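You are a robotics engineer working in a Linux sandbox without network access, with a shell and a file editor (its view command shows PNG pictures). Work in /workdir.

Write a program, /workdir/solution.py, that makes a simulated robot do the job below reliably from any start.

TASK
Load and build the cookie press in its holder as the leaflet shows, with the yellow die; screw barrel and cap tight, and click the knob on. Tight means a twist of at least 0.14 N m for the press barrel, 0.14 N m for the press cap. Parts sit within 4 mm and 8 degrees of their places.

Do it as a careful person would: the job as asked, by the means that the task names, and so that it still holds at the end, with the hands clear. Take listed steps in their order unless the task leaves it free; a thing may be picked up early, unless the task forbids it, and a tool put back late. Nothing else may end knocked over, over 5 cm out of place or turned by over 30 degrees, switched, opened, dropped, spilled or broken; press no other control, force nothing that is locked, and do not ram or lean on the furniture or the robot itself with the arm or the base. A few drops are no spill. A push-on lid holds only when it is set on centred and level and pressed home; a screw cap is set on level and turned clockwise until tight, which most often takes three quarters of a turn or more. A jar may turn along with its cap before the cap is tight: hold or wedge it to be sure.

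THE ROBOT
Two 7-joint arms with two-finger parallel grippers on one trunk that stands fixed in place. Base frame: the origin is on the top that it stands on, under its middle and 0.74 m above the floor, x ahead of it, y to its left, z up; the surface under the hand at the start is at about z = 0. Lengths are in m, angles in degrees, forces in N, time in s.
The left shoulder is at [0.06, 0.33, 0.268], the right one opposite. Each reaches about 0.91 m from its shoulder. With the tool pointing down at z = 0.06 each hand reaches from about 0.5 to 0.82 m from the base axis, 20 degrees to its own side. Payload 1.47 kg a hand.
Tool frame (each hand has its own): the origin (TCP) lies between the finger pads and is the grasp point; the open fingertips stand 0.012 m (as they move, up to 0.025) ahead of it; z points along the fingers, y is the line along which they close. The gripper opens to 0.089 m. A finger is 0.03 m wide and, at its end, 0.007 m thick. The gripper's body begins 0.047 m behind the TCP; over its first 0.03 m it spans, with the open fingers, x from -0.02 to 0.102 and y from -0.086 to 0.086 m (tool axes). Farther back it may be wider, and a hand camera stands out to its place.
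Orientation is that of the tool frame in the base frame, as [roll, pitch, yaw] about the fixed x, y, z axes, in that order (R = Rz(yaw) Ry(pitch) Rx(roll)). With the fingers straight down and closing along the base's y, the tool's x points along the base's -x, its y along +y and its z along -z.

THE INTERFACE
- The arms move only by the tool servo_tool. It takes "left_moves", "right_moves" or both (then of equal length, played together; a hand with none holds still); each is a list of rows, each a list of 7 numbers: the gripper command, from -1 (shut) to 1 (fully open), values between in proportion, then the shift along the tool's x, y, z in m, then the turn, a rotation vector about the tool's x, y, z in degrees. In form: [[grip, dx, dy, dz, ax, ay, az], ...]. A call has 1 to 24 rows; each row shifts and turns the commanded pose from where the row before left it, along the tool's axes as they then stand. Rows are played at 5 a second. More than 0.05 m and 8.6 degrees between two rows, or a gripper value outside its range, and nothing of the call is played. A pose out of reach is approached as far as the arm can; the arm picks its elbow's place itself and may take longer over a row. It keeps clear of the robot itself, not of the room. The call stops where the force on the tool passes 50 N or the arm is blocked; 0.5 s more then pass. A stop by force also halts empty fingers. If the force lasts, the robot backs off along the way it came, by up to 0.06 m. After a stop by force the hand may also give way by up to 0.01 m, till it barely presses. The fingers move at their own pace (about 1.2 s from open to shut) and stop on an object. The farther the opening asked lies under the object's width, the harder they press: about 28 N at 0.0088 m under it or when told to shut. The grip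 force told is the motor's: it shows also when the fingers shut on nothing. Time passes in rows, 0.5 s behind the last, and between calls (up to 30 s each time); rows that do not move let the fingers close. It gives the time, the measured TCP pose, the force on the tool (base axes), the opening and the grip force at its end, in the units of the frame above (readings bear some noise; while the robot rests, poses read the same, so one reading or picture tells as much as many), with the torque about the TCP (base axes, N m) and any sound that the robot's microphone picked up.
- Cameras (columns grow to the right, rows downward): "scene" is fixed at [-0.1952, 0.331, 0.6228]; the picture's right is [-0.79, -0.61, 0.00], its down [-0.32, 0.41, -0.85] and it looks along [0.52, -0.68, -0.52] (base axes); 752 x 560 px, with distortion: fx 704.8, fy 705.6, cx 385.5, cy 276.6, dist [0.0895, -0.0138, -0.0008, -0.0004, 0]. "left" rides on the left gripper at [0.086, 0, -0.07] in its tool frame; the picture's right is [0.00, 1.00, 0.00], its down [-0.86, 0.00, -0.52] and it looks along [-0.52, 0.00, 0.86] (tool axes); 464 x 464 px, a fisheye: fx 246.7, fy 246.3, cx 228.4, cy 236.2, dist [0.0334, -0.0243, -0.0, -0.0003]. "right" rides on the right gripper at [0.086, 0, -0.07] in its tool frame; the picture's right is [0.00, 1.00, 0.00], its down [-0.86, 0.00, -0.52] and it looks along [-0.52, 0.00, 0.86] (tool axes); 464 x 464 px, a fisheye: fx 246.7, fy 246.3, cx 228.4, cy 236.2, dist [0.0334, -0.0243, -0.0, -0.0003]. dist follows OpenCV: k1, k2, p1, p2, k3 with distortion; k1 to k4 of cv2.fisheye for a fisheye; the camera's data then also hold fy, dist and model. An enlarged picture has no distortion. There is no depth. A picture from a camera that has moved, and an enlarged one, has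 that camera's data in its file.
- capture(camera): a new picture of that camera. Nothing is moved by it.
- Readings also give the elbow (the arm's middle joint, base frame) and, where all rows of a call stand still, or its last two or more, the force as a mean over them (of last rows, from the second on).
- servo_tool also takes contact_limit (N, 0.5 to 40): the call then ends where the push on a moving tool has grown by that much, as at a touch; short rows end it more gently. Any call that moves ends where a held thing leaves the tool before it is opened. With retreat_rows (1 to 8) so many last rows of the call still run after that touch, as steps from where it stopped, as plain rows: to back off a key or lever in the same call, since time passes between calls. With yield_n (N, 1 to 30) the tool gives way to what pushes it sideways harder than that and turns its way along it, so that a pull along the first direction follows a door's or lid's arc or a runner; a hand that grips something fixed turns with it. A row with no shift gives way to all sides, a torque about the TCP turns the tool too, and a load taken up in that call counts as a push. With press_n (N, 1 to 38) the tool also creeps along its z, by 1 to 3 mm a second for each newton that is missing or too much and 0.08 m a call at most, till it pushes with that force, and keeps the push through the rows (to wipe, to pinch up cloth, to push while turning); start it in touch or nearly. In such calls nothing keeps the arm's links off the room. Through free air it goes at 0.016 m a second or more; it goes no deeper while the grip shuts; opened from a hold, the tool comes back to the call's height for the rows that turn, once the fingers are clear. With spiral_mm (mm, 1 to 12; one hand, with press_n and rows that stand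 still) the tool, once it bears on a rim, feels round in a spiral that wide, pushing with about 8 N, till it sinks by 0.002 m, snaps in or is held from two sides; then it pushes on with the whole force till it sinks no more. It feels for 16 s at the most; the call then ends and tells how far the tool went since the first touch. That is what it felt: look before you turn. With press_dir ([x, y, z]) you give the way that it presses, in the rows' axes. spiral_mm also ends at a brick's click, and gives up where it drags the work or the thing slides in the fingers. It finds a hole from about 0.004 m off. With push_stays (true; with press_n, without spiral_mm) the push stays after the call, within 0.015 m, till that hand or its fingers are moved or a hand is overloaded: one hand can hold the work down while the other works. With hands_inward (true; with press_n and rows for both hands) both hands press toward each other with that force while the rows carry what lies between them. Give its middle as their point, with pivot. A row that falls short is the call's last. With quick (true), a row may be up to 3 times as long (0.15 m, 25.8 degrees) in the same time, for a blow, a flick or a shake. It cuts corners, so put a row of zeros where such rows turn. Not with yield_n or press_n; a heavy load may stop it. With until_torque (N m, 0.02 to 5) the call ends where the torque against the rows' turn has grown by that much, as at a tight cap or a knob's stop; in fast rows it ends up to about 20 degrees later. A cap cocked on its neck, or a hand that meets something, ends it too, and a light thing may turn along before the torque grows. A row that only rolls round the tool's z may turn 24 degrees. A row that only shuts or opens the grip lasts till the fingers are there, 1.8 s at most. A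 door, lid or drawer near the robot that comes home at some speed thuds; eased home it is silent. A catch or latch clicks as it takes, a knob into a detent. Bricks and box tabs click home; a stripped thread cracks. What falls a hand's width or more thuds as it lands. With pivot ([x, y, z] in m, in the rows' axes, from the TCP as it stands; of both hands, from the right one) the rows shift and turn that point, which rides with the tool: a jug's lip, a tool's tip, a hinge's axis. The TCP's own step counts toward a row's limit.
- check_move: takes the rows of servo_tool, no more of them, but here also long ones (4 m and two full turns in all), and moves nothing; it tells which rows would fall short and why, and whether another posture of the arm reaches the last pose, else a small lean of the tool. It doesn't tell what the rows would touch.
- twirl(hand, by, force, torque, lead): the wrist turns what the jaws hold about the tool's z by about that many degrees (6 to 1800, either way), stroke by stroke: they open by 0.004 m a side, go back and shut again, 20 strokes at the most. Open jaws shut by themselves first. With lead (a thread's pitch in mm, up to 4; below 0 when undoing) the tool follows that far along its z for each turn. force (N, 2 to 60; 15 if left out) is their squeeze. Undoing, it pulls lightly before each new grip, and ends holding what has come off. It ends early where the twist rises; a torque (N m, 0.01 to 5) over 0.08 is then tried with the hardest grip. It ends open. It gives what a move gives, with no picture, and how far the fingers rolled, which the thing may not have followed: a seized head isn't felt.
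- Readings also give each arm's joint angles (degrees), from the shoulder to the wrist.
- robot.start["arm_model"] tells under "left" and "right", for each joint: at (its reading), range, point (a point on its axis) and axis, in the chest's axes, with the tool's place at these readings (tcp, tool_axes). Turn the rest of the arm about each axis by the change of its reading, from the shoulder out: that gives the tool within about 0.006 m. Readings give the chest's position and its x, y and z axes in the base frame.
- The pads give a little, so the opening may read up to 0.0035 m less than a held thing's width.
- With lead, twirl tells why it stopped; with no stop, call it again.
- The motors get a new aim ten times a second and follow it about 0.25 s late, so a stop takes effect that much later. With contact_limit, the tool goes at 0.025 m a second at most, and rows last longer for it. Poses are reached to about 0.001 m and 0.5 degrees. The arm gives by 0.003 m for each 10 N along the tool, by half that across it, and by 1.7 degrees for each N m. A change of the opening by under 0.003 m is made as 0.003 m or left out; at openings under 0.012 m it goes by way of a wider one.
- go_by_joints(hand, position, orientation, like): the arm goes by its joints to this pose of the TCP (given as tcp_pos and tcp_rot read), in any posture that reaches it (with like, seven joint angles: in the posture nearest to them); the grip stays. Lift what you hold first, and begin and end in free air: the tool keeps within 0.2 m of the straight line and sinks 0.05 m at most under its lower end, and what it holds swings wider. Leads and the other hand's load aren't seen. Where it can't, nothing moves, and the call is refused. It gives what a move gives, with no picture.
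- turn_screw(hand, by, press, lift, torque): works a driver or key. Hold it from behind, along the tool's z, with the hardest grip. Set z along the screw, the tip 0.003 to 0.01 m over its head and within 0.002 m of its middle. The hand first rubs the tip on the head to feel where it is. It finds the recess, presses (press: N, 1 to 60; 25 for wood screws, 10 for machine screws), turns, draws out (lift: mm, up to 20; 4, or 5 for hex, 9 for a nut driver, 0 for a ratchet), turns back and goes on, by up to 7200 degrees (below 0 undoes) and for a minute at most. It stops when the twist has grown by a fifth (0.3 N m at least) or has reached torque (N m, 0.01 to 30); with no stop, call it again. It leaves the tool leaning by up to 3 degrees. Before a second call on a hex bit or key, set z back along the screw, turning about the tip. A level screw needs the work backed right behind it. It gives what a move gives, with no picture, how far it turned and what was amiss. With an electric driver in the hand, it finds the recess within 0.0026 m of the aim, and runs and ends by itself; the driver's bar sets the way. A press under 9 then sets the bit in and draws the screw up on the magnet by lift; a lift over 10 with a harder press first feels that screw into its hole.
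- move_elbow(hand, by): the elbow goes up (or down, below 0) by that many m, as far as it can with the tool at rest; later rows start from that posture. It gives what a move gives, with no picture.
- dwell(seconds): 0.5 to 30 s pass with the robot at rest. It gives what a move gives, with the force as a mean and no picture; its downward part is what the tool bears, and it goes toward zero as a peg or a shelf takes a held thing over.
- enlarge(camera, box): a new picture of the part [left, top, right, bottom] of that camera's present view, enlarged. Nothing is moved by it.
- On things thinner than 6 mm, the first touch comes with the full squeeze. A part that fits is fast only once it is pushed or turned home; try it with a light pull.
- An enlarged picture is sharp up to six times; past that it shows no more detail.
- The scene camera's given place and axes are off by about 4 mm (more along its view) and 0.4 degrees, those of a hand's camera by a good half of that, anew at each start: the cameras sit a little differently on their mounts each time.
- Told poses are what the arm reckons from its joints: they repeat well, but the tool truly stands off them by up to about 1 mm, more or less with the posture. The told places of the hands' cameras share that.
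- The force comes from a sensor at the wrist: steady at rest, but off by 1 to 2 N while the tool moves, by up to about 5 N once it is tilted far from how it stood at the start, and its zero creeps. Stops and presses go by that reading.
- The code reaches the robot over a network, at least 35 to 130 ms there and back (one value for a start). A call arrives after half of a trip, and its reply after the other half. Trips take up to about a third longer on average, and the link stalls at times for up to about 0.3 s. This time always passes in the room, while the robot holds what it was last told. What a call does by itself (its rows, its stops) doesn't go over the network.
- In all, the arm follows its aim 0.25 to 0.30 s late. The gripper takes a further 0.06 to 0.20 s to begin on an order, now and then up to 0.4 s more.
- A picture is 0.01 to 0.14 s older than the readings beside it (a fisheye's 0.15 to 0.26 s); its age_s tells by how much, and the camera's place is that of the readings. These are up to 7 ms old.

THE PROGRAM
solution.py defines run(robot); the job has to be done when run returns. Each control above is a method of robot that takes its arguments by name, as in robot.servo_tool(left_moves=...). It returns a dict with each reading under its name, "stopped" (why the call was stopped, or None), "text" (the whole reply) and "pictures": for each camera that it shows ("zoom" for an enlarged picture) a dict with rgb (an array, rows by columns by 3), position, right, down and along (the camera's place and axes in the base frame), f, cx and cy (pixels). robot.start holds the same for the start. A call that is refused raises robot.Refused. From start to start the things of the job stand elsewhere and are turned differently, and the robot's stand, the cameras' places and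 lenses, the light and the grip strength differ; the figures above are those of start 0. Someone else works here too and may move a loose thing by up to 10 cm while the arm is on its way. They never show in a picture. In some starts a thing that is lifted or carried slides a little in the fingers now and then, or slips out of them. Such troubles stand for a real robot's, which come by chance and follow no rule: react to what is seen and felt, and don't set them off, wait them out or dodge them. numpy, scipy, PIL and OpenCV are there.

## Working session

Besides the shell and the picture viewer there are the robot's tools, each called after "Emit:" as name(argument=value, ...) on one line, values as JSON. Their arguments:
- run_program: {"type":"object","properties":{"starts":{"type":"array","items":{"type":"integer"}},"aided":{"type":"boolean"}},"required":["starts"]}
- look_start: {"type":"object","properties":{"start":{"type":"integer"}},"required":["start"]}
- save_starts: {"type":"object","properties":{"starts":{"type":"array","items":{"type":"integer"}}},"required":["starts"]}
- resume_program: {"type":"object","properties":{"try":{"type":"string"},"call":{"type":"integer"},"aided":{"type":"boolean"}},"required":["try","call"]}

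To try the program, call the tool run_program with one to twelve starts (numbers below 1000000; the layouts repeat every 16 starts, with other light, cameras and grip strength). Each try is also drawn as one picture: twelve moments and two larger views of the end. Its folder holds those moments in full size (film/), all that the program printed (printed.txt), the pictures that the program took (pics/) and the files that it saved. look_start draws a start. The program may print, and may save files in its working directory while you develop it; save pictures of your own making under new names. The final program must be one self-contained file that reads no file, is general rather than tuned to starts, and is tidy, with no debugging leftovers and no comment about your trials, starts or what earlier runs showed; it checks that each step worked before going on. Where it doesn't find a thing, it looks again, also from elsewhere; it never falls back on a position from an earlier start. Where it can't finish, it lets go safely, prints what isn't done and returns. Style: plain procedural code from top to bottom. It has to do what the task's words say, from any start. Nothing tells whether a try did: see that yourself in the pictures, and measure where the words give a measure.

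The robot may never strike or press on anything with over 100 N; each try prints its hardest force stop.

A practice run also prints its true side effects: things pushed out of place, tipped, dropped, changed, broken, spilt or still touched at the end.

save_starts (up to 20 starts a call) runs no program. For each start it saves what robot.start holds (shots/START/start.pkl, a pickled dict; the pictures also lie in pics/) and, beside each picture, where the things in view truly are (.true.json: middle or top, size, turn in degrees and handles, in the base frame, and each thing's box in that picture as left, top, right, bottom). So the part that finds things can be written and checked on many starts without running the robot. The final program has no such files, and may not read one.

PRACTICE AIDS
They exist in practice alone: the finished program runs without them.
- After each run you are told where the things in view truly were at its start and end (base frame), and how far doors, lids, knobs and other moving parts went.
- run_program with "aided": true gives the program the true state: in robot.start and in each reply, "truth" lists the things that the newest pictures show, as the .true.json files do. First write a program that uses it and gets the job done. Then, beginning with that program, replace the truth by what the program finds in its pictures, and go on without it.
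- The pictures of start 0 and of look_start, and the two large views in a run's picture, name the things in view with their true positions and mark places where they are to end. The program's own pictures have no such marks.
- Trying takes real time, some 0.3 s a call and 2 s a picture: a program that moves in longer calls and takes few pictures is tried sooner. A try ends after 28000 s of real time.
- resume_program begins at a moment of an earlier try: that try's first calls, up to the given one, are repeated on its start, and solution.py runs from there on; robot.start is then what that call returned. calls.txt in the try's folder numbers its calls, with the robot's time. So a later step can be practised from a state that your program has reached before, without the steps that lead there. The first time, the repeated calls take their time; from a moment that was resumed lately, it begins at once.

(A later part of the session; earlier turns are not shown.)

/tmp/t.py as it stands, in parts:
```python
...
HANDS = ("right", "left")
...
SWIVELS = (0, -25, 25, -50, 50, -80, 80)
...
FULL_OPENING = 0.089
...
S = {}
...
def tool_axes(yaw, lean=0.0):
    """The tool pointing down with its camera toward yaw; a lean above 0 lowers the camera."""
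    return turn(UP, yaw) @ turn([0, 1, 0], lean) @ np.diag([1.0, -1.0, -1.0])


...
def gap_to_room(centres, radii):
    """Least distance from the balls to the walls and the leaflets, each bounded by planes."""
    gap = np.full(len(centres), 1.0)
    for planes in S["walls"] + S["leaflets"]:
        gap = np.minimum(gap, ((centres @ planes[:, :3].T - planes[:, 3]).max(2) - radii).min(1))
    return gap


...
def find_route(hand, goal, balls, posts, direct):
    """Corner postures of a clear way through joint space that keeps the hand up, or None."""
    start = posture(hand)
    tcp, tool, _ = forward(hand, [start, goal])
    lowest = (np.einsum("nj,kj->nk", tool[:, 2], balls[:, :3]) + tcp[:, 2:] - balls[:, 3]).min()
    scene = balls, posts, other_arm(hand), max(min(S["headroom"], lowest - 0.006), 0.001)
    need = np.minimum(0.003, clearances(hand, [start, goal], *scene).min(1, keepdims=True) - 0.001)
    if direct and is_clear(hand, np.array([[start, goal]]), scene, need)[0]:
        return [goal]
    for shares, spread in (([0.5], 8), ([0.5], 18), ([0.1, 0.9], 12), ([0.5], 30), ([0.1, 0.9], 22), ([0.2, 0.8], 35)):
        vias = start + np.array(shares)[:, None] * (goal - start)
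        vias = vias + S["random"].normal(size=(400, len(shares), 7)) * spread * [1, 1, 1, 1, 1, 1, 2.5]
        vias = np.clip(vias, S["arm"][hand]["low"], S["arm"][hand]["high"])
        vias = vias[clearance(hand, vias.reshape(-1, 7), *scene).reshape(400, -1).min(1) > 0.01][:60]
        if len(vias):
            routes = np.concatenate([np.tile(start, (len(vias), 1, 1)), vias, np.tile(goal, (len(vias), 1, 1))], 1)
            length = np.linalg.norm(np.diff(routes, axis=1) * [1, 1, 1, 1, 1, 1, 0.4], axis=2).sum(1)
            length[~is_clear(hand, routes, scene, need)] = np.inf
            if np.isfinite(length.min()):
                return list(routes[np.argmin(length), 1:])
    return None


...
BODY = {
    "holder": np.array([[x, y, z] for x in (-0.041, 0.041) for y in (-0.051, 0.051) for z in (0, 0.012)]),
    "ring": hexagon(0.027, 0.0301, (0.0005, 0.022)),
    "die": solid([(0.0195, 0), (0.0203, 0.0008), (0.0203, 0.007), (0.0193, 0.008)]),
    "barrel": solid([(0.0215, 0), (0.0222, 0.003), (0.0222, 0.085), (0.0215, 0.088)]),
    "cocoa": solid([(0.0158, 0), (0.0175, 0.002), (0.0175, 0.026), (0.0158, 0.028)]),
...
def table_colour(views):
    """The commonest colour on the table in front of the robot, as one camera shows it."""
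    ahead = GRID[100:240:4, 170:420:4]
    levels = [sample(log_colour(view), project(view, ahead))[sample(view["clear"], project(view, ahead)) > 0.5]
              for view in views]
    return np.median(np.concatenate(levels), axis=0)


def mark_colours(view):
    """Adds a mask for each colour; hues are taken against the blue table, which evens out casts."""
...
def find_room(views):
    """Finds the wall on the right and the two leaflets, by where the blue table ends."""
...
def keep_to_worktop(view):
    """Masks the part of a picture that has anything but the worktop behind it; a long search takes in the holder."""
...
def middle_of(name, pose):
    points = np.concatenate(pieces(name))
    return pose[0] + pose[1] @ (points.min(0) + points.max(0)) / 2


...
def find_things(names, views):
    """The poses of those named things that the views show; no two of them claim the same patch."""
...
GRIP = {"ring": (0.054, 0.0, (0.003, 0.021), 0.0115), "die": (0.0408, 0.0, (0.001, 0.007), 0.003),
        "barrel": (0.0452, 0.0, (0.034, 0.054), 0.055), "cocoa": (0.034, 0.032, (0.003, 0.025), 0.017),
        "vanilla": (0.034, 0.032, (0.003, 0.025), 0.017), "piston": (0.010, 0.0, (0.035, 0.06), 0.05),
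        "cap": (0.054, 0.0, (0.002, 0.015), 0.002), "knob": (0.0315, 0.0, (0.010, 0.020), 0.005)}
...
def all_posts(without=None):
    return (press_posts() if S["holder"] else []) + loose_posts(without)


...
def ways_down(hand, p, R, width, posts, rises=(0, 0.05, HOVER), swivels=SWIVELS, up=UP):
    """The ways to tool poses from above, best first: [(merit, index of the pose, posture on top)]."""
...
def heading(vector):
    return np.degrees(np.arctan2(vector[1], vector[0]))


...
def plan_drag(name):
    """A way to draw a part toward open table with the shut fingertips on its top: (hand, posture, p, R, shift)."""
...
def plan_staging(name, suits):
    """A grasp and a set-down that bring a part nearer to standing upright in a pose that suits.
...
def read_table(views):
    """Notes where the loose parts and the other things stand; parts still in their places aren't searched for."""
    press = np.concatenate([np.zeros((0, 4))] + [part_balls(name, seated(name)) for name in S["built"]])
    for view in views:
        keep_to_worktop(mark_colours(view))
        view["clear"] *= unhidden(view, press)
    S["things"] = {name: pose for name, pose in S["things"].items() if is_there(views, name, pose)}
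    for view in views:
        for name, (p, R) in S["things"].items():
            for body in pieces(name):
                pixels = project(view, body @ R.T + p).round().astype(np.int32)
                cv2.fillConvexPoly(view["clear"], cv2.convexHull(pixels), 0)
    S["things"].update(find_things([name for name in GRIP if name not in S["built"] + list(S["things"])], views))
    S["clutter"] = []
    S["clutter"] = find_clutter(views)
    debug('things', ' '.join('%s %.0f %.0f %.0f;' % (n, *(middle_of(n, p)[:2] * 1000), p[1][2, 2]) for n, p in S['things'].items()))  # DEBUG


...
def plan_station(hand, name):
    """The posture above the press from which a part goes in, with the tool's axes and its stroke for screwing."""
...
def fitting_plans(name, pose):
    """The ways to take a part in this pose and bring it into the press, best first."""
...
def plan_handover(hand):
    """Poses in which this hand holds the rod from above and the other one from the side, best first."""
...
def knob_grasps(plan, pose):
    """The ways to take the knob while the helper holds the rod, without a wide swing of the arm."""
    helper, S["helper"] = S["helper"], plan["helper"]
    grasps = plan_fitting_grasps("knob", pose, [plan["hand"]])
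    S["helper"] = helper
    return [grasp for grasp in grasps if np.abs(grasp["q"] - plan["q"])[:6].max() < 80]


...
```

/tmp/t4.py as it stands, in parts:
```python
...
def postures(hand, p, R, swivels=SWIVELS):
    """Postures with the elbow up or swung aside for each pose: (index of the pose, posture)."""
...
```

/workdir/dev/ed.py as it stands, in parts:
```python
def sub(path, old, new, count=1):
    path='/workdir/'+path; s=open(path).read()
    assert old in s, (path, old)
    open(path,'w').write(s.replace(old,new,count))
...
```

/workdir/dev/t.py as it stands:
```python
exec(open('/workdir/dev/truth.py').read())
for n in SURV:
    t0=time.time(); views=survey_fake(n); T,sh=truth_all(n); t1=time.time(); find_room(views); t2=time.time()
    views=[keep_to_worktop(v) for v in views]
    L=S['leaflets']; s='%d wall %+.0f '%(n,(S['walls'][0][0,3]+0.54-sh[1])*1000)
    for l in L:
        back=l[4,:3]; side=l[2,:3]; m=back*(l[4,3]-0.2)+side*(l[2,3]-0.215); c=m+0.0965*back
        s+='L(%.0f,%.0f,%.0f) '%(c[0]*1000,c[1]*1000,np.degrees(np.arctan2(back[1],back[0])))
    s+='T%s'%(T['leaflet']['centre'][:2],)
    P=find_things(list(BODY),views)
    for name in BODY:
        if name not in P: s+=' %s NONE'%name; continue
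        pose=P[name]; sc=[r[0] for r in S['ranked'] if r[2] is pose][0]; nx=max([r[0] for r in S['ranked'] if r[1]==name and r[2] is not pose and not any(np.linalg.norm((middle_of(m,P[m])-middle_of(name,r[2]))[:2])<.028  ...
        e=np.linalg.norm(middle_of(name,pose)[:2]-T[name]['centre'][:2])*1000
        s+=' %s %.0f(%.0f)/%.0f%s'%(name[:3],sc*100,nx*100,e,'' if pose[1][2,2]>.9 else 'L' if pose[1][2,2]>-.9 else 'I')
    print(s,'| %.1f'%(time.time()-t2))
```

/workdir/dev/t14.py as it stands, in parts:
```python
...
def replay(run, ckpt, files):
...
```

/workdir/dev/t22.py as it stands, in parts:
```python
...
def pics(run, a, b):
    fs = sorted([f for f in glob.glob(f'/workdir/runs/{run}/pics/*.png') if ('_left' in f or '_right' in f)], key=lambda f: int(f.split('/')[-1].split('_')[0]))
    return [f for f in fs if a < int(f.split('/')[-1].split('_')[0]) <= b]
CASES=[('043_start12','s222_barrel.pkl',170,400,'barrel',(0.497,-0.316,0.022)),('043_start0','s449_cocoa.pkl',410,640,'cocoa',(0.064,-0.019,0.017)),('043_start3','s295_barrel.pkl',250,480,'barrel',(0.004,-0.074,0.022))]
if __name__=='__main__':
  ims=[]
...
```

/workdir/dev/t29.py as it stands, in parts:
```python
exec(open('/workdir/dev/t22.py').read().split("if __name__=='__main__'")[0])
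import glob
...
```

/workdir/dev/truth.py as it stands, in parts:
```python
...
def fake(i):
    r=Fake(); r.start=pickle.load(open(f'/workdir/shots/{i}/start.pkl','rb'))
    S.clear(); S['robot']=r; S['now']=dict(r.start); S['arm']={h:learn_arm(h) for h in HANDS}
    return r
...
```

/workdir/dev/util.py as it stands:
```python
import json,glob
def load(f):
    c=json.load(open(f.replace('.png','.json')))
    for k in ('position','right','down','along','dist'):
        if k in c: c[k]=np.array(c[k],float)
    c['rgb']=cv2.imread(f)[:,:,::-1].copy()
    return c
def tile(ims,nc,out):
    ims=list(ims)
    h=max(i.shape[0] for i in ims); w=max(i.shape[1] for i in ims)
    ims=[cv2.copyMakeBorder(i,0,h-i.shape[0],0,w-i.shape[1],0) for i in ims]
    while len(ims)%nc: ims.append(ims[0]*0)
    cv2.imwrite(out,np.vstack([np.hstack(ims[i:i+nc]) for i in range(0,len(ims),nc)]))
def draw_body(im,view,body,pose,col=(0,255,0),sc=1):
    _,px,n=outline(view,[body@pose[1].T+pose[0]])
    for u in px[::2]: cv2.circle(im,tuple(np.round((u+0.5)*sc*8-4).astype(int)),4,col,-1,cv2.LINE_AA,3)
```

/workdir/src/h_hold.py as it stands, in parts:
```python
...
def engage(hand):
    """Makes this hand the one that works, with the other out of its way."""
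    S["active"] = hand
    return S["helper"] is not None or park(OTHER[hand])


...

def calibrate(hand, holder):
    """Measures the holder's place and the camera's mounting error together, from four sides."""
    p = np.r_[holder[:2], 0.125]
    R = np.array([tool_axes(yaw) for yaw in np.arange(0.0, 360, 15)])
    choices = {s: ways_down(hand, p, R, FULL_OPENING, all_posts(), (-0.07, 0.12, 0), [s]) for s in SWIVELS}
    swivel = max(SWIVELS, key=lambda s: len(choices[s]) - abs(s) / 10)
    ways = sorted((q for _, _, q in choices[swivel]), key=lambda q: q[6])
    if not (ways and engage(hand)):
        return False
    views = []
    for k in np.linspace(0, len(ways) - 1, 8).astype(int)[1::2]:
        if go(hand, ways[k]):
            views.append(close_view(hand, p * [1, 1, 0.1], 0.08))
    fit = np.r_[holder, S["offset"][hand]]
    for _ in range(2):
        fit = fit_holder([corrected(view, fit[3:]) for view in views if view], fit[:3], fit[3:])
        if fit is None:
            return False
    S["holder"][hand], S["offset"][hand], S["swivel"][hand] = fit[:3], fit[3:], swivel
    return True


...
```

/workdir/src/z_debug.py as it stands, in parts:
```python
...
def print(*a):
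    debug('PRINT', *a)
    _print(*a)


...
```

```bash
cd /workdir && cat dev/truth.py | head -60; cat > dev/t31.py <<'E'
exec(open('/workdir/dev/t22.py').read().split("if __name__=='__main__'")[0])
import shutil
shutil.copy(sorted(glob.glob('/workdir/runs/054_start328/s*_ring.pkl'))[0],'/workdir/runs/055_start344/ck.pkl')
run='055_start344'
fs=pics(run,0,200)
for k in (0,8,16):
    views=replay(run,'ck.pkl',fs[k:k+8])
    S.update(holder={},things={},clutter=[],foreign=[],plate=False,looks=0,built=[],offset=dict.fromkeys(HANDS,np.zeros(6)),shunned={h:[] for h in HANDS})
    for h in HANDS: S['table'][h]=table_colour([v for v in views if v['hand']==h])
    views=[mark_colours(v) for v in views]; find_room(views)
    print('walls',[np.round(w,3) for w in S['walls']], [np.round(l[:,3],3) for l in S['leaflets']])
    S['things']=find_things(list(BODY),[keep_to_worktop(v) for v in views])
    print(' '.join('%s %.0f %.0f %.0f;' % (n, *(middle_of(n, p)[:2] * 1000), p[1][2, 2]) for n, p in S['things'].items()))
    p,R=S['things'].pop('holder'); S["holder"] = dict.fromkeys(HANDS, np.r_[p[:2], heading(R[:, 0])]); S['headroom']=0.095
    for hand in HANDS:
        p = np.r_[S['holder'][hand][:2], 0.125]
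        R = np.array([tool_axes(yaw) for yaw in np.arange(0.0, 360, 15)])
        print(hand,{s: len(ways_down(hand, p, R, FULL_OPENING, all_posts(), (-0.07, 0.12, 0), [s])) for s in SWIVELS})
E
cat src/[a-i]_*.py dev/t31.py > /tmp/t.py; python3 /tmp/t.py
```

```text
import pickle,json,glob,sys,time
np.set_printoptions(precision=4,suppress=True,linewidth=170)
exec(open('/workdir/dev/util.py').read())
class Fake: pass
def truth_of(i):
    T={}
    for cam in ['scene','left','right']:
        for t in json.load(open(f'/workdir/shots/{i%16}/pics/000_{cam}.true.json'))['things']:
            T[(t['name'],tuple(t['centre']))]=t
    T=list(T.values()); out={}
    dies=[t for t in T if t['name']=='press die' and t['yaw']==-90 and t['tilt']==0]
    blue=max(dies,key=lambda t:t['centre'][0])
    for t in T:
        n=t['name'].replace('press ','').replace(' dough','')
        if t in dies: n='blue' if t is blue else 'green'
        if n=='leaflet' and t['centre'][1]>0.1: n='leaflet2'
        while n in out: n+='_'
        out[n]=t
    sh=np.array(blue['centre'][:2])-[0.343,0.01]
    return out,sh
def fake(i):
    r=Fake(); r.start=pickle.load(open(f'/workdir/shots/{i}/start.pkl','rb'))
    S.clear(); S['robot']=r; S['now']=dict(r.start); S['arm']={h:learn_arm(h) for h in HANDS}
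    return r
def survey_views(n,run=None):
    d=run or glob.glob(f'/workdir/runs/01[56]_start{n}')[0]
    fs=[f for f in sorted(glob.glob(d+'/pics/*.png')) if ('_left' in f or '_right' in f) and '/000_' not in f][:8]
    return [dict(corrected(load(f),np.zeros(6)),hand='left' if '_left' in f else 'right') for f in fs]
SURV=[16,17,18,19,20,21,22,23,24,25,26,27,30,31]
def truth_all(n):
    T,sh=truth_of(n)
    if 'knob' not in T: T['knob']=dict(centre=[0.118,-0.424,0.012],yaw=62.,size=[.032,.032,.024])
    T['holder']=dict(centre=[0.3285+sh[0],-0.19+sh[1],0.01],yaw=0.)
    return T,sh
def survey_fake(n):
    fake(n%16); S['offset']={h:np.zeros(6) for h in HANDS}; out=[]
    d=glob.glob(f'/workdir/runs/01[56]_start{n}')[0]
    fs=[f for f in sorted(glob.glob(d+'/pics/*.png')) if ('_left' in f or '_right' in f) and '/000_' not in f][:8]
    Q=[[-30,-54,25,139,20,92,j] for j in (-164,-104,-14,76)]+[[59,-14,0,116,0,78,j] for j in (-111,-31,59,149)]
    S['lens']={h:learn_lens(h) for h in HANDS}
    for f,q in zip(fs,Q):
        h='left' if '_left' in f else 'right'; pic=load(f); v=corrected(pic,np.zeros(6))
        R=v['axes']@S['lens'][h]['axes'].T; p=v['eye']-R@S['lens'][h]['eye']
        q,_=inverse(h,p,R[None],[q]); S['now'][h+'_joint angles']=q[0]; S['now'][OTHER[h]+'_joint angles']=PARKED[OTHER[h]]
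        out.append(hand_view(h,pic))
    S['table']={h:table_colour([v for v in out if v['hand']==h]) for h in HANDS}
    return [mark_colours(v) for v in out]
def label_image(v):
    im=np.full(v['rgb'].shape,(90,0,90),np.uint8)
    for c,col in dict(table=(200,160,120),light=(255,255,255),dark=(0,0,0),red=(0,0,255),brown=(20,70,130),cream=(160,230,255),yellow=(0,220,220)).items(): im[v[c]>0]=col
    im[v['clear']==0]=im[v['clear']==0]//2+np.array([0,100,0],np.uint8)
    return im
walls [array([[ 0.   ,  1.   ,  0.   , -0.532]]), array([[-1.   ,  0.   ,  0.   , -0.616]]), array([[-1.   ,  0.   ,  0.   , -0.612]])] [array([-0.38 ,  0.268,  0.029,  0.401,  0.626]), array([-0.376,  0.268,  0.545, -0.115,  0.622])]
holder 225 -188 1; barrel 338 63 0; cap 29 -127 1; vanilla 245 -49 1; die 328 -189 1; piston 209 -296 1; cocoa 363 -119 1; ring 131 -87 1; knob 283 -487 1;
right {0: 0, -25: 0, 25: 0, -50: 0, 50: 0, -80: 0, 80: 0}
left {0: 23, -25: 0, 25: 22, -50: 0, 50: 22, -80: 0, 80: 22}
walls [array([[ 0.   ,  1.   ,  0.   , -0.534]]), array([[-1.   ,  0.   ,  0.   , -0.616]]), array([[-1.   ,  0.   ,  0.   , -0.612]])] [array([-0.38 ,  0.268,  0.031,  0.399,  0.626]), array([-0.376,  0.268,  0.549, -0.119,  0.622])]
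holder 225 -190 1; barrel 338 63 0; cap 29 -126 1; die 329 -189 1; vanilla 246 -47 1; cocoa 363 -119 1; piston 209 -297 1; ring 132 -87 1; knob 284 -488 1;
right {0: 0, -25: 0, 25: 0, -50: 0, 50: 0, -80: 0, 80: 0}
left {0: 23, -25: 0, 25: 22, -50: 0, 50: 22, -80: 0, 80: 22}
walls [array([[ 0.   ,  1.   ,  0.   , -0.532]]), array([[-1.   ,  0.   ,  0.   , -0.616]]), array([[-1.   ,  0.   ,  0.   , -0.612]])] [array([-0.38 ,  0.268,  0.035,  0.395,  0.626]), array([-0.376,  0.268,  0.551, -0.121,  0.622])]
holder 225 -192 1; cap 30 -126 1; barrel 338 63 0; die 328 -190 1; vanilla 245 -50 1; cocoa 362 -121 1; piston 210 -298 1; ring 135 -90 1; knob 281 -485 1;
right {0: 0, -25: 0, 25: 0, -50: 0, 50: 0, -80: 0, 80: 0}
left {0: 23, -25: 0, 25: 22, -50: 0, 50: 22, -80: 0, 80: 22}
```

```bash
cd /workdir && sed -n 40,185p src/b_arm.py; cat >> dev/t31.py <<'E'
hand='right'
for x,y in ((0.225,-0.19),(0.227,-0.191),(0.228,-0.19),(0.23,-0.188),(0.22,-0.19)):
  p=np.array([x,y,0.125])
  for rises in ((-0.07,0.12,0),(-0.05,0.12,0),(0,0.12),(0,)):
    for posts in (all_posts(),[]):
        print(x,y,rises,len(posts),[len(ways_down(hand, p, R, FULL_OPENING, posts, rises, [s])) for s in SWIVELS])
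E
cat src/[a-i]_*.py dev/t31.py | sed 's/for k in (0,8,16)/for k in (0,)/' > /tmp/t.py; python3 /tmp/t.py; grep -h "holder fit" runs/054_start328/log.txt | cut -c1-80
```

```text
def forward(hand, q):
    """TCP places, tool axes and link frames for a stack of postures."""
    arm = S["arm"][hand]
    frames = link_frames(arm["points"], arm["axes"], np.atleast_2d(q) - FOLDED)
    R, t = frames[7]
    return R @ arm["tcp"] + t, R @ arm["tool"], frames


def inverse(hand, p, R, q, joints=range(7), rounds=10):
    """Postures near q that reach the poses (p, R) by the given joints, and which of them are sound."""
    arm, joints, q = S["arm"][hand], list(joints), np.array(q, float)
    for _ in range(rounds):
        tcp, tool, frames = forward(hand, q)
        error = np.c_[p - tcp, 0.3 * Rotation.from_matrix(R @ tool.transpose(0, 2, 1)).as_rotvec()]
        axes = np.stack([frames[i][0] @ arm["axes"][i] for i in joints], 1)
        points = np.stack([frames[i][0] @ arm["points"][i] + frames[i][1] for i in joints], 1)
        J = np.concatenate([np.cross(axes, tcp[:, None] - points), 0.3 * axes], 2)
        step = (J @ np.linalg.solve(J.transpose(0, 2, 1) @ J + 2e-5 * np.eye(6), error[..., None]))[..., 0]
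        q[:, joints] += np.degrees(step / np.maximum(1, np.abs(step).max(1, keepdims=True) / 0.5))
    q[:, 6] = (q[:, 6] + 180) % 360 - 180
    return q, (np.linalg.norm(error, axis=1) < 0.001) & np.all((q > arm["low"]) & (q < arm["high"]), axis=1)


def postures(hand, p, R, swivels=SWIVELS):
    """Postures with the elbow up or swung aside for each pose: (index of the pose, posture)."""
    arm = S["arm"][hand]
    index = np.repeat(np.arange(len(R)), len(swivels))
    p, R = np.broadcast_to(p, (len(R), 3))[index], R[index]
    wrist = p - 0.25 * R[:, :, 2] - arm["foot"]
    bearing = np.degrees(np.arctan2(wrist[:, 1], wrist[:, 0]))
    roll = (bearing - np.degrees(np.arctan2(R[:, 0, 1], -R[:, 1, 1])) + 180) % 360 - 180
    sense = np.sign(arm["axes"][0, 2])
    q = np.tile([0.0, 0, 0, 135, 0, 45, 0], (len(index), 1))
    q[:, 2] = np.tile(swivels, len(index) // len(swivels))
    q[:, 0], q[:, 6] = sense * bearing - q[:, 2], sense * roll
    q, sound = inverse(hand, p, R, q, joints=(0, 1, 3, 4, 5, 6), rounds=14)
    return index[sound], q[sound]


def tip_reach(opening):
    """How far the fingertips stand ahead of the TCP: they swing on links of 55 mm."""
    return np.sqrt(0.055 ** 2 - (opening / 2 - 0.009) ** 2) - 0.030


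def hand_balls(opening):
    """The gripper as balls (x, y, z, radius) in the tool frame; the first 18 are the fingers' ends."""
    tip, y = tip_reach(opening), opening / 2
    sides = (-1, 1)
    balls = [(x, s * (y + r - 0.0005), tip - back, r) for s in sides for x in (-0.0115, 0, 0.0115)
             for back, r in ((0.0035, 0.004), (0.012, 0.0045), (0.023, 0.0055))]
    for s in sides:
        balls += [(x, s * (y + 0.008), tip - 0.036, 0.009) for x in (-0.008, 0.008)]
        balls += [(0, s * (y + 0.017), tip - 0.048, 0.013), (0, s * (y + 0.026), tip - 0.062, 0.015),
                  (0, s * 0.033, -0.068, 0.021), (0, s * 0.026, -0.097, 0.03), (0, s * 0.042, -0.14, 0.014),
                  (-0.037, s * 0.01, -0.11, 0.02)]
    balls += [(0, 0, -0.068, 0.022), (0, 0, -0.13, 0.04), (0.086, 0, -0.074, 0.022), (0.058, 0, -0.097, 0.012)]
    return np.array(balls)


def arm_balls(hand, frames):
    balls = S["arm"][hand]["balls"]
    links = balls[:, 0].astype(int)
    centres = np.stack([frames[k][0] @ p + frames[k][1] for k, p in zip(links, balls[:, 1:4])], 1)
    return centres, balls[:, 4], links


def robot_balls(hand, q, opening=FULL_OPENING):
    """An arm and its gripper in one posture, as balls in the base frame."""
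    tcp, tool, frames = forward(hand, q)
    centres, radii, _ = arm_balls(hand, frames)
    gripper = hand_balls(opening)
    return np.r_[np.c_[centres[0], radii], np.c_[gripper[:, :3] @ tool[0].T + tcp[0], gripper[:, 3]]]


def berth(hand, q, opening=FULL_OPENING):
    """The room round an arm that the other arm has to keep out of."""
    return robot_balls(hand, q, opening) + [0, 0, 0, 0.023]


def gap_to_balls(centres, radii, others, other_radii):
    square = (np.sum(centres ** 2, -1)[..., None] + np.sum(others ** 2, -1)[..., None, :]
              - 2 * centres @ np.swapaxes(others, -1, -2))
    return (np.sqrt(np.maximum(square, 0)) - radii[:, None] - other_radii).min(axis=(1, 2))


def gap_to_room(centres, radii):
    """Least distance from the balls to the walls and the leaflets, each bounded by planes."""
    gap = np.full(len(centres), 1.0)
    for planes in S["walls"] + S["leaflets"]:
        gap = np.minimum(gap, ((centres @ planes[:, :3].T - planes[:, 3]).max(2) - radii).min(1))
    return gap


def gap_to_posts(centres, radii, posts):
    """Least distance from the balls to upright cylinders (x, y, radius, height)."""
    gap = np.full(len(centres), 1.0)
    for x, y, radius, height in posts:
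        aside = np.hypot(centres[..., 0] - x, centres[..., 1] - y) - radius
        above = centres[..., 2] - height
        outside = np.hypot(np.maximum(aside, 0), np.maximum(above, 0)) + np.minimum(np.maximum(aside, above), 0)
        gap = np.minimum(gap, (outside - radii).min(1))
    return gap


def clearances(hand, q, balls, posts, other, floor=0.0):
    """Room to spare, a row for each kind of obstacle and a column for each posture; below 0 is too close.

    balls are the gripper and its load, posts the things on the table, other the other arm's balls.
    """
    tcp, tool, frames = forward(hand, q)
    centres, radii, links = arm_balls(hand, frames)
    gripper = np.einsum("nij,kj->nki", tool, balls[:, :3]) + tcp[:, None]
    end = np.concatenate([centres[:, links >= 5], gripper[:, 18:]], 1)
    end_radii = np.r_[radii[links >= 5], balls[18:, 3]]
    moving = np.concatenate([centres[:, links >= 2], gripper], 1)
    moving_radii = np.r_[radii[links >= 2], balls[:, 3]]
    mast = np.array(MAST)
    gaps = [gap_to_room(centres[:, links >= 2], radii[links >= 2]) - 0.015,
            gap_to_room(gripper, balls[:, 3]) - 0.005,
            gap_to_posts(gripper, balls[:, 3], posts) - 0.002,
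            gap_to_posts(centres[:, links >= 4], radii[links >= 4], posts) - 0.015,
            (centres[:, links >= 4, 2] - radii[links >= 4]).min(1) - 0.03,
            gap_to_balls(end, end_radii, centres[:, links <= 2], radii[links <= 2]) - 0.014,
            gap_to_balls(gripper[:, :18], balls[:18, 3], centres[:, links == 0], radii[links == 0]) - 0.026,
            gap_to_balls(moving, moving_radii, mast[:, :3], mast[:, 3]) - 0.008,
            gap_to_balls(moving, moving_radii, other[:, :3], other[:, 3]) - 0.012]
    if floor:
        gaps.append((gripper[..., 2] - balls[:, 3]).min(1) - floor)
    else:
        body = len(hand_balls(0.0))
        gaps.append((gripper[:, 18:body, 2] - balls[18:body, 3]).min(1) - 0.005)
    return np.array(gaps)


def clearance(hand, q, *scene):
    return clearances(hand, q, *scene).min(0)


def wedge(middle, back, width):
    """A leaflet on its stand, as planes (normal, offset), from the middle of its front edge."""
    side = np.cross(UP, back)
    face = -0.892 * back + 0.452 * UP
    return np.array([[*face, face @ middle], [*UP, 0.268], [*side, side @ middle + width / 2],
                     [*-side, -side @ middle + width / 2], [*back, back @ middle + 0.2]])

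walls [array([[ 0.   ,  1.   ,  0.   , -0.532]]), array([[-1.   ,  0.   ,  0.   , -0.616]]), array([[-1.   ,  0.   ,  0.   , -0.612]])] [array([-0.38 ,  0.268,  0.029,  0.401,  0.626]), array([-0.376,  0.268,  0.545, -0.115,  0.622])]
holder 225 -188 1; barrel 338 63 0; cap 29 -127 1; vanilla 245 -49 1; die 328 -189 1; piston 209 -296 1; cocoa 363 -119 1; ring 131 -87 1; knob 283 -487 1;
right {0: 0, -25: 0, 25: 0, -50: 0, 50: 0, -80: 0, 80: 0}
left {0: 23, -25: 0, 25: 22, -50: 0, 50: 22, -80: 0, 80: 22}
0.225 -0.19 (-0.07, 0.12, 0) 18 [0, 0, 0, 0, 0, 0, 0]
0.225 -0.19 (-0.07, 0.12, 0) 0 [0, 0, 0, 0, 0, 0, 0]
0.225 -0.19 (-0.05, 0.12, 0) 18 [0, 0, 22, 0, 0, 0, 0]
0.225 -0.19 (-0.05, 0.12, 0) 0 [0, 0, 22, 0, 0, 0, 0]
0.225 -0.19 (0, 0.12) 18 [0, 0, 22, 0, 23, 0, 0]
0.225 -0.19 (0, 0.12) 0 [0, 0, 22, 0, 23, 0, 0]
0.225 -0.19 (0,) 18 [0, 0, 22, 0, 23, 0, 0]
0.225 -0.19 (0,) 0 [0, 0, 22, 0, 23, 0, 0]
0.227 -0.191 (-0.07, 0.12, 0) 18 [0, 0, 0, 0, 0, 0, 0]
0.227 -0.191 (-0.07, 0.12, 0) 0 [0, 0, 0, 0, 0, 0, 0]
0.227 -0.191 (-0.05, 0.12, 0) 18 [0, 0, 22, 0, 0, 0, 0]
0.227 -0.191 (-0.05, 0.12, 0) 0 [0, 0, 22, 0, 0, 0, 0]
0.227 -0.191 (0, 0.12) 18 [0, 0, 22, 0, 23, 0, 0]
0.227 -0.191 (0, 0.12) 0 [0, 0, 22, 0, 23, 0, 0]
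0.227 -0.191 (0,) 18 [0, 0, 22, 0, 23, 0, 0]
0.227 -0.191 (0,) 0 [0, 0, 22, 0, 23, 0, 0]
0.228 -0.19 (-0.07, 0.12, 0) 18 [0, 0, 22, 0, 0, 0, 0]
0.228 -0.19 (-0.07, 0.12, 0) 0 [0, 0, 22, 0, 0, 0, 0]
0.228 -0.19 (-0.05, 0.12, 0) 18 [0, 0, 22, 0, 0, 0, 0]
0.228 -0.19 (-0.05, 0.12, 0) 0 [0, 0, 22, 0, 0, 0, 0]
0.228 -0.19 (0, 0.12) 18 [0, 0, 22, 0, 23, 0, 0]
0.228 -0.19 (0, 0.12) 0 [0, 0, 22, 0, 23, 0, 0]
0.228 -0.19 (0,) 18 [0, 0, 22, 0, 23, 0, 0]
0.228 -0.19 (0,) 0 [0, 0, 22, 0, 23, 0, 0]
0.23 -0.188 (-0.07, 0.12, 0) 18 [0, 0, 22, 0, 0, 0, 0]
0.23 -0.188 (-0.07, 0.12, 0) 0 [0, 0, 22, 0, 0, 0, 0]
0.23 -0.188 (-0.05, 0.12, 0) 18 [0, 0, 22, 0, 9, 0, 0]
0.23 -0.188 (-0.05, 0.12, 0) 0 [0, 0, 22, 0, 9, 0, 0]
0.23 -0.188 (0, 0.12) 18 [0, 0, 22, 0, 23, 0, 0]
0.23 -0.188 (0, 0.12) 0 [0, 0, 22, 0, 23, 0, 0]
0.23 -0.188 (0,) 18 [0, 0, 22, 0, 23, 0, 0]
0.23 -0.188 (0,) 0 [0, 0, 22, 0, 23, 0, 0]
0.22 -0.19 (-0.07, 0.12, 0) 18 [0, 0, 0, 0, 0, 0, 0]
0.22 -0.19 (-0.07, 0.12, 0) 0 [0, 0, 0, 0, 0, 0, 0]
0.22 -0.19 (-0.05, 0.12, 0) 18 [0, 0, 22, 0, 0, 0, 0]
0.22 -0.19 (-0.05, 0.12, 0) 0 [0, 0, 22, 0, 0, 0, 0]
0.22 -0.19 (0, 0.12) 18 [0, 0, 22, 0, 23, 0, 0]
0.22 -0.19 (0, 0.12) 0 [0, 0, 22, 0, 23, 0, 0]
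0.22 -0.19 (0,) 18 [0, 0, 22, 0, 23, 0, 0]
0.22 -0.19 (0,) 0 [0, 0, 22, 0, 23, 0, 0]
[37] holder fit [4, 4, 2, 4] [ 228.62 -189.53   -0.09    1.02   -0.08    4.64   
[37] holder fit [4, 4, 2, 4] [ 228.62 -189.53   -0.08    1.03   -0.11    4.64   
[52] holder fit [4, 3, 2, 3] [ 229.57 -190.32    0.2    -1.04   -2.31   -1.44   
[52] holder fit [4, 3, 2, 3] [ 229.57 -190.32    0.21   -1.03   -2.28   -1.45   
```

```bash
cd /workdir && python3 - <<'E'
exec(open('/workdir/dev/ed.py').read())
sub('src/h_hold.py','''    choices = {s: ways_down(hand, p, R, FULL_OPENING, all_posts(), (-0.07, 0.12, 0), [s]) for s in SWIVELS}
    swivel = max(SWIVELS, key=lambda s: len(choices[s]) - abs(s) / 10)
    ways = sorted((q for _, _, q in choices[swivel]), key=lambda q: q[6])
    if not (ways and engage(hand)):
        return False
''','''    swivel, ways = plan_calibration(hand, p)
    if not (ways and engage(hand)):
        return False
''')
sub('src/h_hold.py','''    p = np.r_[holder[:2], 0.125]
    R = np.array([tool_axes(yaw) for yaw in np.arange(0.0, 360, 15)])
''','''    p = np.r_[holder[:2], 0.125]
''')
sub('src/h_hold.py','''def calibrate(hand, holder):''','''def plan_calibration(hand, p):
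    """The elbow's swivel at which the hand can turn round a place and reach farthest down, with those postures."""
    R = np.array([tool_axes(yaw) for yaw in np.arange(0.0, 360, 15)])
    for rises in ((-0.07, 0.12, 0), (-0.04, 0.12, 0), (0,), (0.04,), (0.08,)):
        choices = {s: ways_down(hand, p, R, FULL_OPENING, all_posts(), rises, [s]) for s in SWIVELS}
        swivel = max(SWIVELS, key=lambda s: len(choices[s]) - abs(s) / 10)
        if len(choices[swivel]) >= 10:
            break
    return swivel, sorted((q for _, _, q in choices[swivel]), key=lambda q: q[6])


def calibrate(hand, holder):''')
E
cat dev/t4.py; nproc
```

```text
exec(open('/workdir/dev/truth.py').read())
def setup(n):
    views=survey_fake(n); S.update(foreign=[],blanks=[],shunned={h:[] for h in HANDS}); find_room(views); views=[keep_to_worktop(v) for v in views]
    P=find_things(list(BODY),views); h=P.pop('holder')
    S.update(things=P,built=[],clutter=[],helper=None,active='right',random=np.random.default_rng(0),headroom=0.095)
    S['holder']={k:np.r_[h[0][:2],heading(h[1][:,0])] for k in HANDS}
    S['clutter']=find_clutter(views); return views
if __name__=='__main__':
  ims=[]
  for n in SURV:
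    views=setup(n); s='%d clutter %d: '%(n,len(S['clutter']))
    im=np.zeros(GRID.shape[:2]+(3,),np.uint8); im[S['worktop']]=(120,80,40); im[...,1]=np.nan_to_num(votes(views,'table'))*120
    for col,ps in (((255,255,255),all_posts()),((0,0,255),S['clutter'])):
        for x,y,r,h in ps: cv2.circle(im,(int((y+.75)/CELL),int((x+.08)/CELL)),int(r/CELL),col,1)
    for sp in free_spots('barrel'): cv2.circle(im,(int((sp[1]+.75)/CELL),int((sp[0]+.08)/CELL)),2,(0,255,255),-1)
    ims.append(im[::-1,::-1])
    t0=time.time()
    for name in GRIP:
        pl=plan_fitting_grasps(name,S['things'][name],HANDS)
        if pl: s+=' %s %s%.0f'%(name,pl[0]['hand'][0],pl[0]['merit']*1000)
        else:
            a=plan_staging(name,lambda p:bool(plan_fitting_grasps(name,p,HANDS)))
            if a is None: s+=' %s NONE'%name
            else: s+=' %s[%s%.0f l%.0f>%.0f w%.0f]'%(name.upper(),a['hand'][0],a['merit']*1000,lean_of(S['things'][name][1]@a['hold'][1].T),a['lean'],a['width']*1000)
        S['things'].pop(name); S['built'].append(name)
    print(s,'%.1fs'%(time.time()-t0),flush=True)
  tile(ims[:9],3,'v/a.png')
2
```

```bash
cd /workdir && cat > dev/t32.py <<'E'
exec(open('/workdir/dev/truth.py').read())
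import copy
from multiprocessing import Pool
def debug(*a): pass
CK={}
for f in sorted(glob.glob('/workdir/runs/05[45]_start*/s*_ring.pkl'),key=lambda f:int(f.split('/s')[-1].split('_')[0])):
    CK.setdefault(int(f.split('start')[1].split('/')[0])%16,f)
for f in sorted(glob.glob('/workdir/runs/04[589]_start*/s*_ring.pkl'),key=lambda f:int(f.split('/s')[-1].split('_')[0])):
    CK.setdefault(int(f.split('start')[1].split('/')[0])%16,f)
def trial(a):
    n,k=a; rng=np.random.default_rng(100*n+k); t0=time.time()
    fake(n); S.update(pickle.load(open(CK[n],'rb'))); S.update(shunned={h:[] for h in HANDS},troubles=[],blanks=[],looks=0)
    d=rng.uniform(-1,1,2)*0.004
    S['holder']={h:v+np.r_[d,0] for h,v in S['holder'].items()}
    S['things']={m:(p+np.r_[rng.uniform(-1,1,2)*0.004,0],R) for m,(p,R) in S['things'].items()}
    S['walls']=[w+np.array([0,0,0,rng.uniform(-1,1)*0.008]) for w in S['walls']]
    S['leaflets']=[l+np.outer(l[:,:3]@np.r_[rng.uniform(-1,1,2)*0.008,0],[0,0,0,1]) for l in S['leaflets']]
    s='%2d/%d '%(n,k)
    for h in HANDS:
        sw,w=plan_calibration(h,np.r_[S['holder'][h][:2],0.125]); S['swivel'][h]=sw; s+='%s%d:%d '%(h[0],sw,len(w))
    for name in GRIP:
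        if name not in S['things']: s+=' %s MISSING'%name; S['built'].append(name); continue
        if name=='knob':
            plans = sorted(plan_handover("right")[:6] + plan_handover("left")[:6], key=lambda plan: -plan["merit"])
            suits=lambda pose: any(knob_grasps(plan, pose) for plan in plans); s+=' H%d'%len(plans)
        else:
            suits=lambda pose: fitting_plans(name,pose); s+=' '+''.join(h[0] for h in HANDS if plan_station(h,name))
        if suits(S['things'][name]): s+='.'
        else:
            a=plan_staging(name,suits)
            s+='[%s %s]'%(name,'%s%.0f'%(a['hand'][0],a['merit']*1000) if a else 'DRAG' if plan_drag(name) else 'NONE')
        S['things'].pop(name); S['built'].append(name)
    return s+' %.0fs'%(time.time()-t0)
if __name__=='__main__':
    print(sorted(CK))
    with Pool(2) as P:
        for s in P.imap(trial,[(n,k) for k in range(4) for n in sorted(CK)]): print(s,flush=True)
E
cat src/[a-i]_*.py dev/t32.py > /tmp/t32.py; OMP_NUM_THREADS=1 OPENBLAS_NUM_THREADS=1 timeout 400 python3 /tmp/t32.py | sort -n
```

```text
 0/0 r0:23 l0:23  rl[ring r15] rl. rl. rl. rl. rl. rl. H8[knob r19] 8s
 0/1 r0:23 l0:23  rl[ring r12] rl. rl. rl. rl. rl. rl. H8[knob r18] 8s
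 0/2 r0:23 l0:23  rl[ring r12] rl. rl. rl. rl. rl. rl. H8[knob r19] 8s
 0/3 r0:23 l0:23  rl[ring r12] rl. rl. rl. rl. rl. rl. H7[knob r18] 8s
[0, 1, 2, 3, 4, 5, 6, 7, 8, 9, 10, 11, 12, 13, 14, 15]
 1/0 r0:23 l0:23  rl. rl. rl[barrel r23] rl[cocoa r16] rl. rl[piston r16] rl. H8[knob r25] 11s
 1/1 r0:23 l0:23  rl. rl. rl[barrel r23] rl[cocoa r17] rl. rl[piston r18] rl. H8[knob r25] 11s
 1/2 r0:23 l0:23  rl. rl. rl[barrel r23] rl. rl. rl[piston r18] rl. H7[knob r25] 9s
 1/3 r25:23 l0:23  rl. rl. rl[barrel r23] rl[cocoa r15] rl. rl[piston r18] rl. H8[knob r25] 11s
 2/0 r0:22 l0:22  rl[ring r17] rl. rl. rl. rl. rl[piston r10] rl. H10. 7s
 2/1 r0:22 l0:22  rl[ring r17] rl. rl. rl. rl. rl[piston r12] rl. H9. 8s
 2/2 r0:22 l0:22  rl[ring r17] rl. rl. rl. rl. rl[piston r13] rl. H9. 7s
 2/3 r0:22 l0:22  rl[ring r17] rl. rl. rl. rl. rl[piston r8] rl. H7. 8s
 3/0 r0:22 l0:22  rl. rl. rl. rl[cocoa r17] rl. rl. rl. H10[knob r19] 8s
 3/1 r0:22 l0:22  rl. rl. rl. rl[cocoa r18] rl. rl. rl. H6[knob r19] 9s
 3/2 r0:22 l0:22  rl. rl. rl. rl[cocoa r18] rl. rl. rl. H9[knob r18] 7s
 3/3 r0:22 l0:22  rl. rl. rl. rl[cocoa r18] rl. rl. rl. H9[knob r18] 8s
 4/0 r0:23 l0:23  rl. rl. rl[barrel r14] rl. rl. rl. rl[cap r11] H8[knob r25] 11s
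 4/1 r0:23 l0:23  rl. rl. rl[barrel r16] rl. rl. rl. rl[cap r12] H8[knob r25] 12s
 4/2 r0:23 l0:23  rl. rl. rl[barrel r13] rl. rl. rl. rl[cap r9] H8[knob r25] 10s
 4/3 r0:23 l0:23  rl. rl. rl[barrel r15] rl. rl. rl. rl[cap r9] H7[knob r25] 11s
 5/0 r0:23 l0:23  rl. rl[die r10] rl. rl. rl. rl. rl. H8. 8s
 5/1 r0:23 l0:23  rl. rl[die r10] rl. rl. rl. rl. rl. H8. 8s
 5/2 r0:23 l0:23  rl. rl[die r10] rl. rl. rl. rl. rl. H8. 7s
 5/3 r0:23 l0:23  rl. rl[die r11] rl. rl. rl. rl. rl. H8. 8s
 6/0 r50:23 l0:22  rl. rl. rl. rl. rl[vanilla r9] rl. rl. H6[knob r24] 10s
 6/1 r50:23 l0:22  rl. rl. rl. rl. rl[vanilla r13] rl. rl. H6[knob r24] 10s
 6/2 r50:22 l0:22  rl. rl. rl. rl. rl[vanilla r15] rl. rl. H6[knob r24] 9s
 6/3 r50:22 l0:22  rl. rl. rl. rl. rl[vanilla r14] rl. rl. H6[knob r24] 10s
 7/0 r0:12 l0:11  rl[ring r17] rl. rl[barrel l-1] rl. rl. rl. rl. H8[knob r20] 8s
 7/1 r0:14 l0:13  rl[ring r17] rl. rl[barrel l2] rl. rl. rl. rl. H8[knob r20] 9s
 7/2 r0:14 l0:11  rl[ring r17] rl. rl[barrel r6] rl. rl. rl. rl. H8[knob r20] 8s
 7/3 r0:14 l0:13  rl[ring r17] rl. rl[barrel l2] rl. rl. rl. rl. H8[knob r20] 9s
 8/0 r25:22 l0:23  l. l. rl. rl. rl. rl. rl. H6[knob r19] 8s
 8/1 r25:22 l0:23  l. l. rl. rl. rl. rl. rl. H6[knob r19] 8s
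 8/2 r25:22 l0:23  rl. rl. rl. rl. rl. rl. rl. H6[knob r17] 8s
 8/3 r25:22 l0:23  rl. rl. rl. rl. rl. rl. rl. H6[knob r19] 8s
 9/0 r0:23 l0:23  rl. rl. rl. rl. rl. rl. rl. H7. 8s
 9/1 r0:23 l0:23  rl. rl. rl. rl. rl. rl. rl. H8. 8s
 9/2 r0:23 l0:23  rl. rl. rl. rl. rl. rl. rl. H7. 8s
 9/3 r0:23 l0:23  rl. rl. rl. rl. rl. rl. rl. H7. 8s
10/0 r50:22 l0:23  rl. rl. rl. rl. rl. rl. rl. H6[knob r22] 8s
10/1 r50:22 l0:23  rl. rl. rl. rl. rl. rl. rl. H6[knob r22] 8s
10/2 r50:22 l0:23  rl. rl. rl. rl. rl. rl. rl. H6[knob r22] 8s
10/3 r50:22 l0:23  rl. rl. rl. rl. rl. rl. rl. H6[knob r22] 8s
11/0 r25:23 l0:22  rl. rl. rl. rl. rl[vanilla r17] rl. rl. H6[knob r19] 8s
11/1 r25:23 l0:22  rl. rl. rl. rl. rl. rl. rl. H6[knob r19] 8s
11/2 r25:23 l0:22  rl. rl. rl. rl. rl[vanilla r17] rl. rl. H6[knob r19] 8s
11/3 r25:22 l0:22  rl. rl. rl. rl. rl. rl. rl. H6[knob r19] 8s
12/0 r0:23 l0:23  rl. rl. rl. rl. rl. rl[piston r19] rl. H8[knob r20] 9s
12/1 r0:23 l0:23  rl. rl. rl. rl. rl. rl[piston r19] rl. H8. 8s
12/2 r0:23 l0:23  rl. rl. rl. rl. rl. rl[piston r19] rl. H7. 8s
12/3 r0:23 l0:23  rl. rl. rl. rl. rl. rl[piston r19] rl. H7. 8s
13/0 r0:23 l0:23  rl. rl. rl. rl. rl[vanilla r19] rl. rl. H8. 7s
13/1 r0:23 l0:23  rl. rl. rl[barrel r23] rl. rl[vanilla r19] rl. rl. H7. 8s
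13/2 r0:23 l0:23  rl. rl. rl. rl. rl[vanilla r19] rl. rl. H8. 7s
13/3 r0:23 l0:23  rl. rl. rl[barrel r23] rl. rl[vanilla r19] rl. rl. H8. 8s
14/0 r50:10 l0:12  rl. rl. rl[barrel r9] rl. rl[vanilla r17] rl. rl. H6. 8s
14/1 r50:10 l0:12  rl. rl. rl[barrel r9] rl. rl[vanilla r15] rl. rl. H6[knob r22] 10s
14/2 r50:12 l0:14  rl. rl. rl[barrel r9] rl. rl[vanilla r16] rl. rl. H6[knob r22] 10s
14/3 r50:11 l0:12  rl. rl. rl[barrel r9] rl. rl[vanilla r18] rl. rl. H6[knob r22] 10s
15/0 r0:23 l0:23  rl[ring r5] rl. rl. rl. rl[vanilla r18] rl. rl. H9[knob r-2] 10s
15/1 r0:23 l0:23  rl[ring r6] rl. rl. rl. rl[vanilla r18] rl. rl. H9[knob r-9] 10s
15/2 r0:23 l0:23  rl[ring r17] rl. rl. rl. rl[vanilla r18] rl. rl. H8[knob r-2] 10s
15/3 r0:23 l0:23  rl[ring r5] rl. rl. rl. rl[vanilla r18] rl. rl. H8[knob r-9] 10s
```

```bash
cd /workdir && python3 - <<'E'
import cv2,numpy as np,glob
ims=[]
for s in ('340','345','349','350'):
    fs=sorted(glob.glob(f'/workdir/runs/055_start{s}/d*_place_*.pkl'))
    print(s,[f.split('/')[-1] for f in fs][-4:], sorted(glob.glob(f'/workdir/runs/055_start{s}/film/*'))[-3:])
E
```

```text
340 ['d090_place_ring.pkl'] ['/workdir/runs/055_start340/film/09_907s.png', '/workdir/runs/055_start340/film/10_1121s.png', '/workdir/runs/055_start340/film/11_1267s.png']
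345 ['d171_place_die.pkl', 'd302_place_cocoa.pkl', 'd331_place_vanilla.pkl', 'd362_place_piston.pkl'] ['/workdir/runs/055_start345/film/09_795s.png', '/workdir/runs/055_start345/film/10_930s.png', '/workdir/runs/055_start345/film/11_1058s.png']
349 ['d125_place_die.pkl', 'd313_place_cocoa.pkl', 'd373_place_vanilla.pkl', 'd400_place_piston.pkl'] ['/workdir/runs/055_start349/film/09_828s.png', '/workdir/runs/055_start349/film/10_1021s.png', '/workdir/runs/055_start349/film/11_1188s.png']
350 ['d689_place_cocoa.pkl', 'd749_place_vanilla.pkl', 'd836_place_vanilla.pkl', 'd920_place_vanilla.pkl'] ['/workdir/runs/055_start350/film/09_1243s.png', '/workdir/runs/055_start350/film/10_1532s.png', '/workdir/runs/055_start350/film/11_1809s.png']
```

```bash
cd /workdir && python3 - <<'E'
import cv2,numpy as np,glob
ims=[]
for s in ('340','345','349','350'):
    im=cv2.imread(sorted(glob.glob(f'/workdir/runs/055_start{s}/film/*'))[-1]); print(im.shape)
    ims.append(im)
import json
out=[]
for s,im,P in zip(('340','345','349','350'),ims,((.33,-.19,.03),(.33,-.19,.12),(.33,-.19,.12),(.278,-.14,.12))):
    c=json.load(open(f'/workdir/runs/055_start{s}/pics/000_scene.json'))
    d=np.array(P)-c['position']; z=d@c['along']; u=(c['cx']+c['f']*(d@c['right'])/z)*im.shape[1]/752; v=(c['cy']+c['f']*(d@c['down'])/z)*im.shape[0]/560
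    out.append(cv2.resize(cv2.getRectSubPix(im,(100,100),(float(u),float(v))),(350,350),interpolation=cv2.INTER_CUBIC))
out.append(cv2.resize(cv2.imread('/workdir/runs/055_start350/d749_place_vanilla.jpg'),(350,350)))
cv2.imwrite('/workdir/v/a.png',np.hstack(out))
E
```

```text
(400, 640, 3)
(400, 640, 3)
(400, 640, 3)
(400, 640, 3)
```

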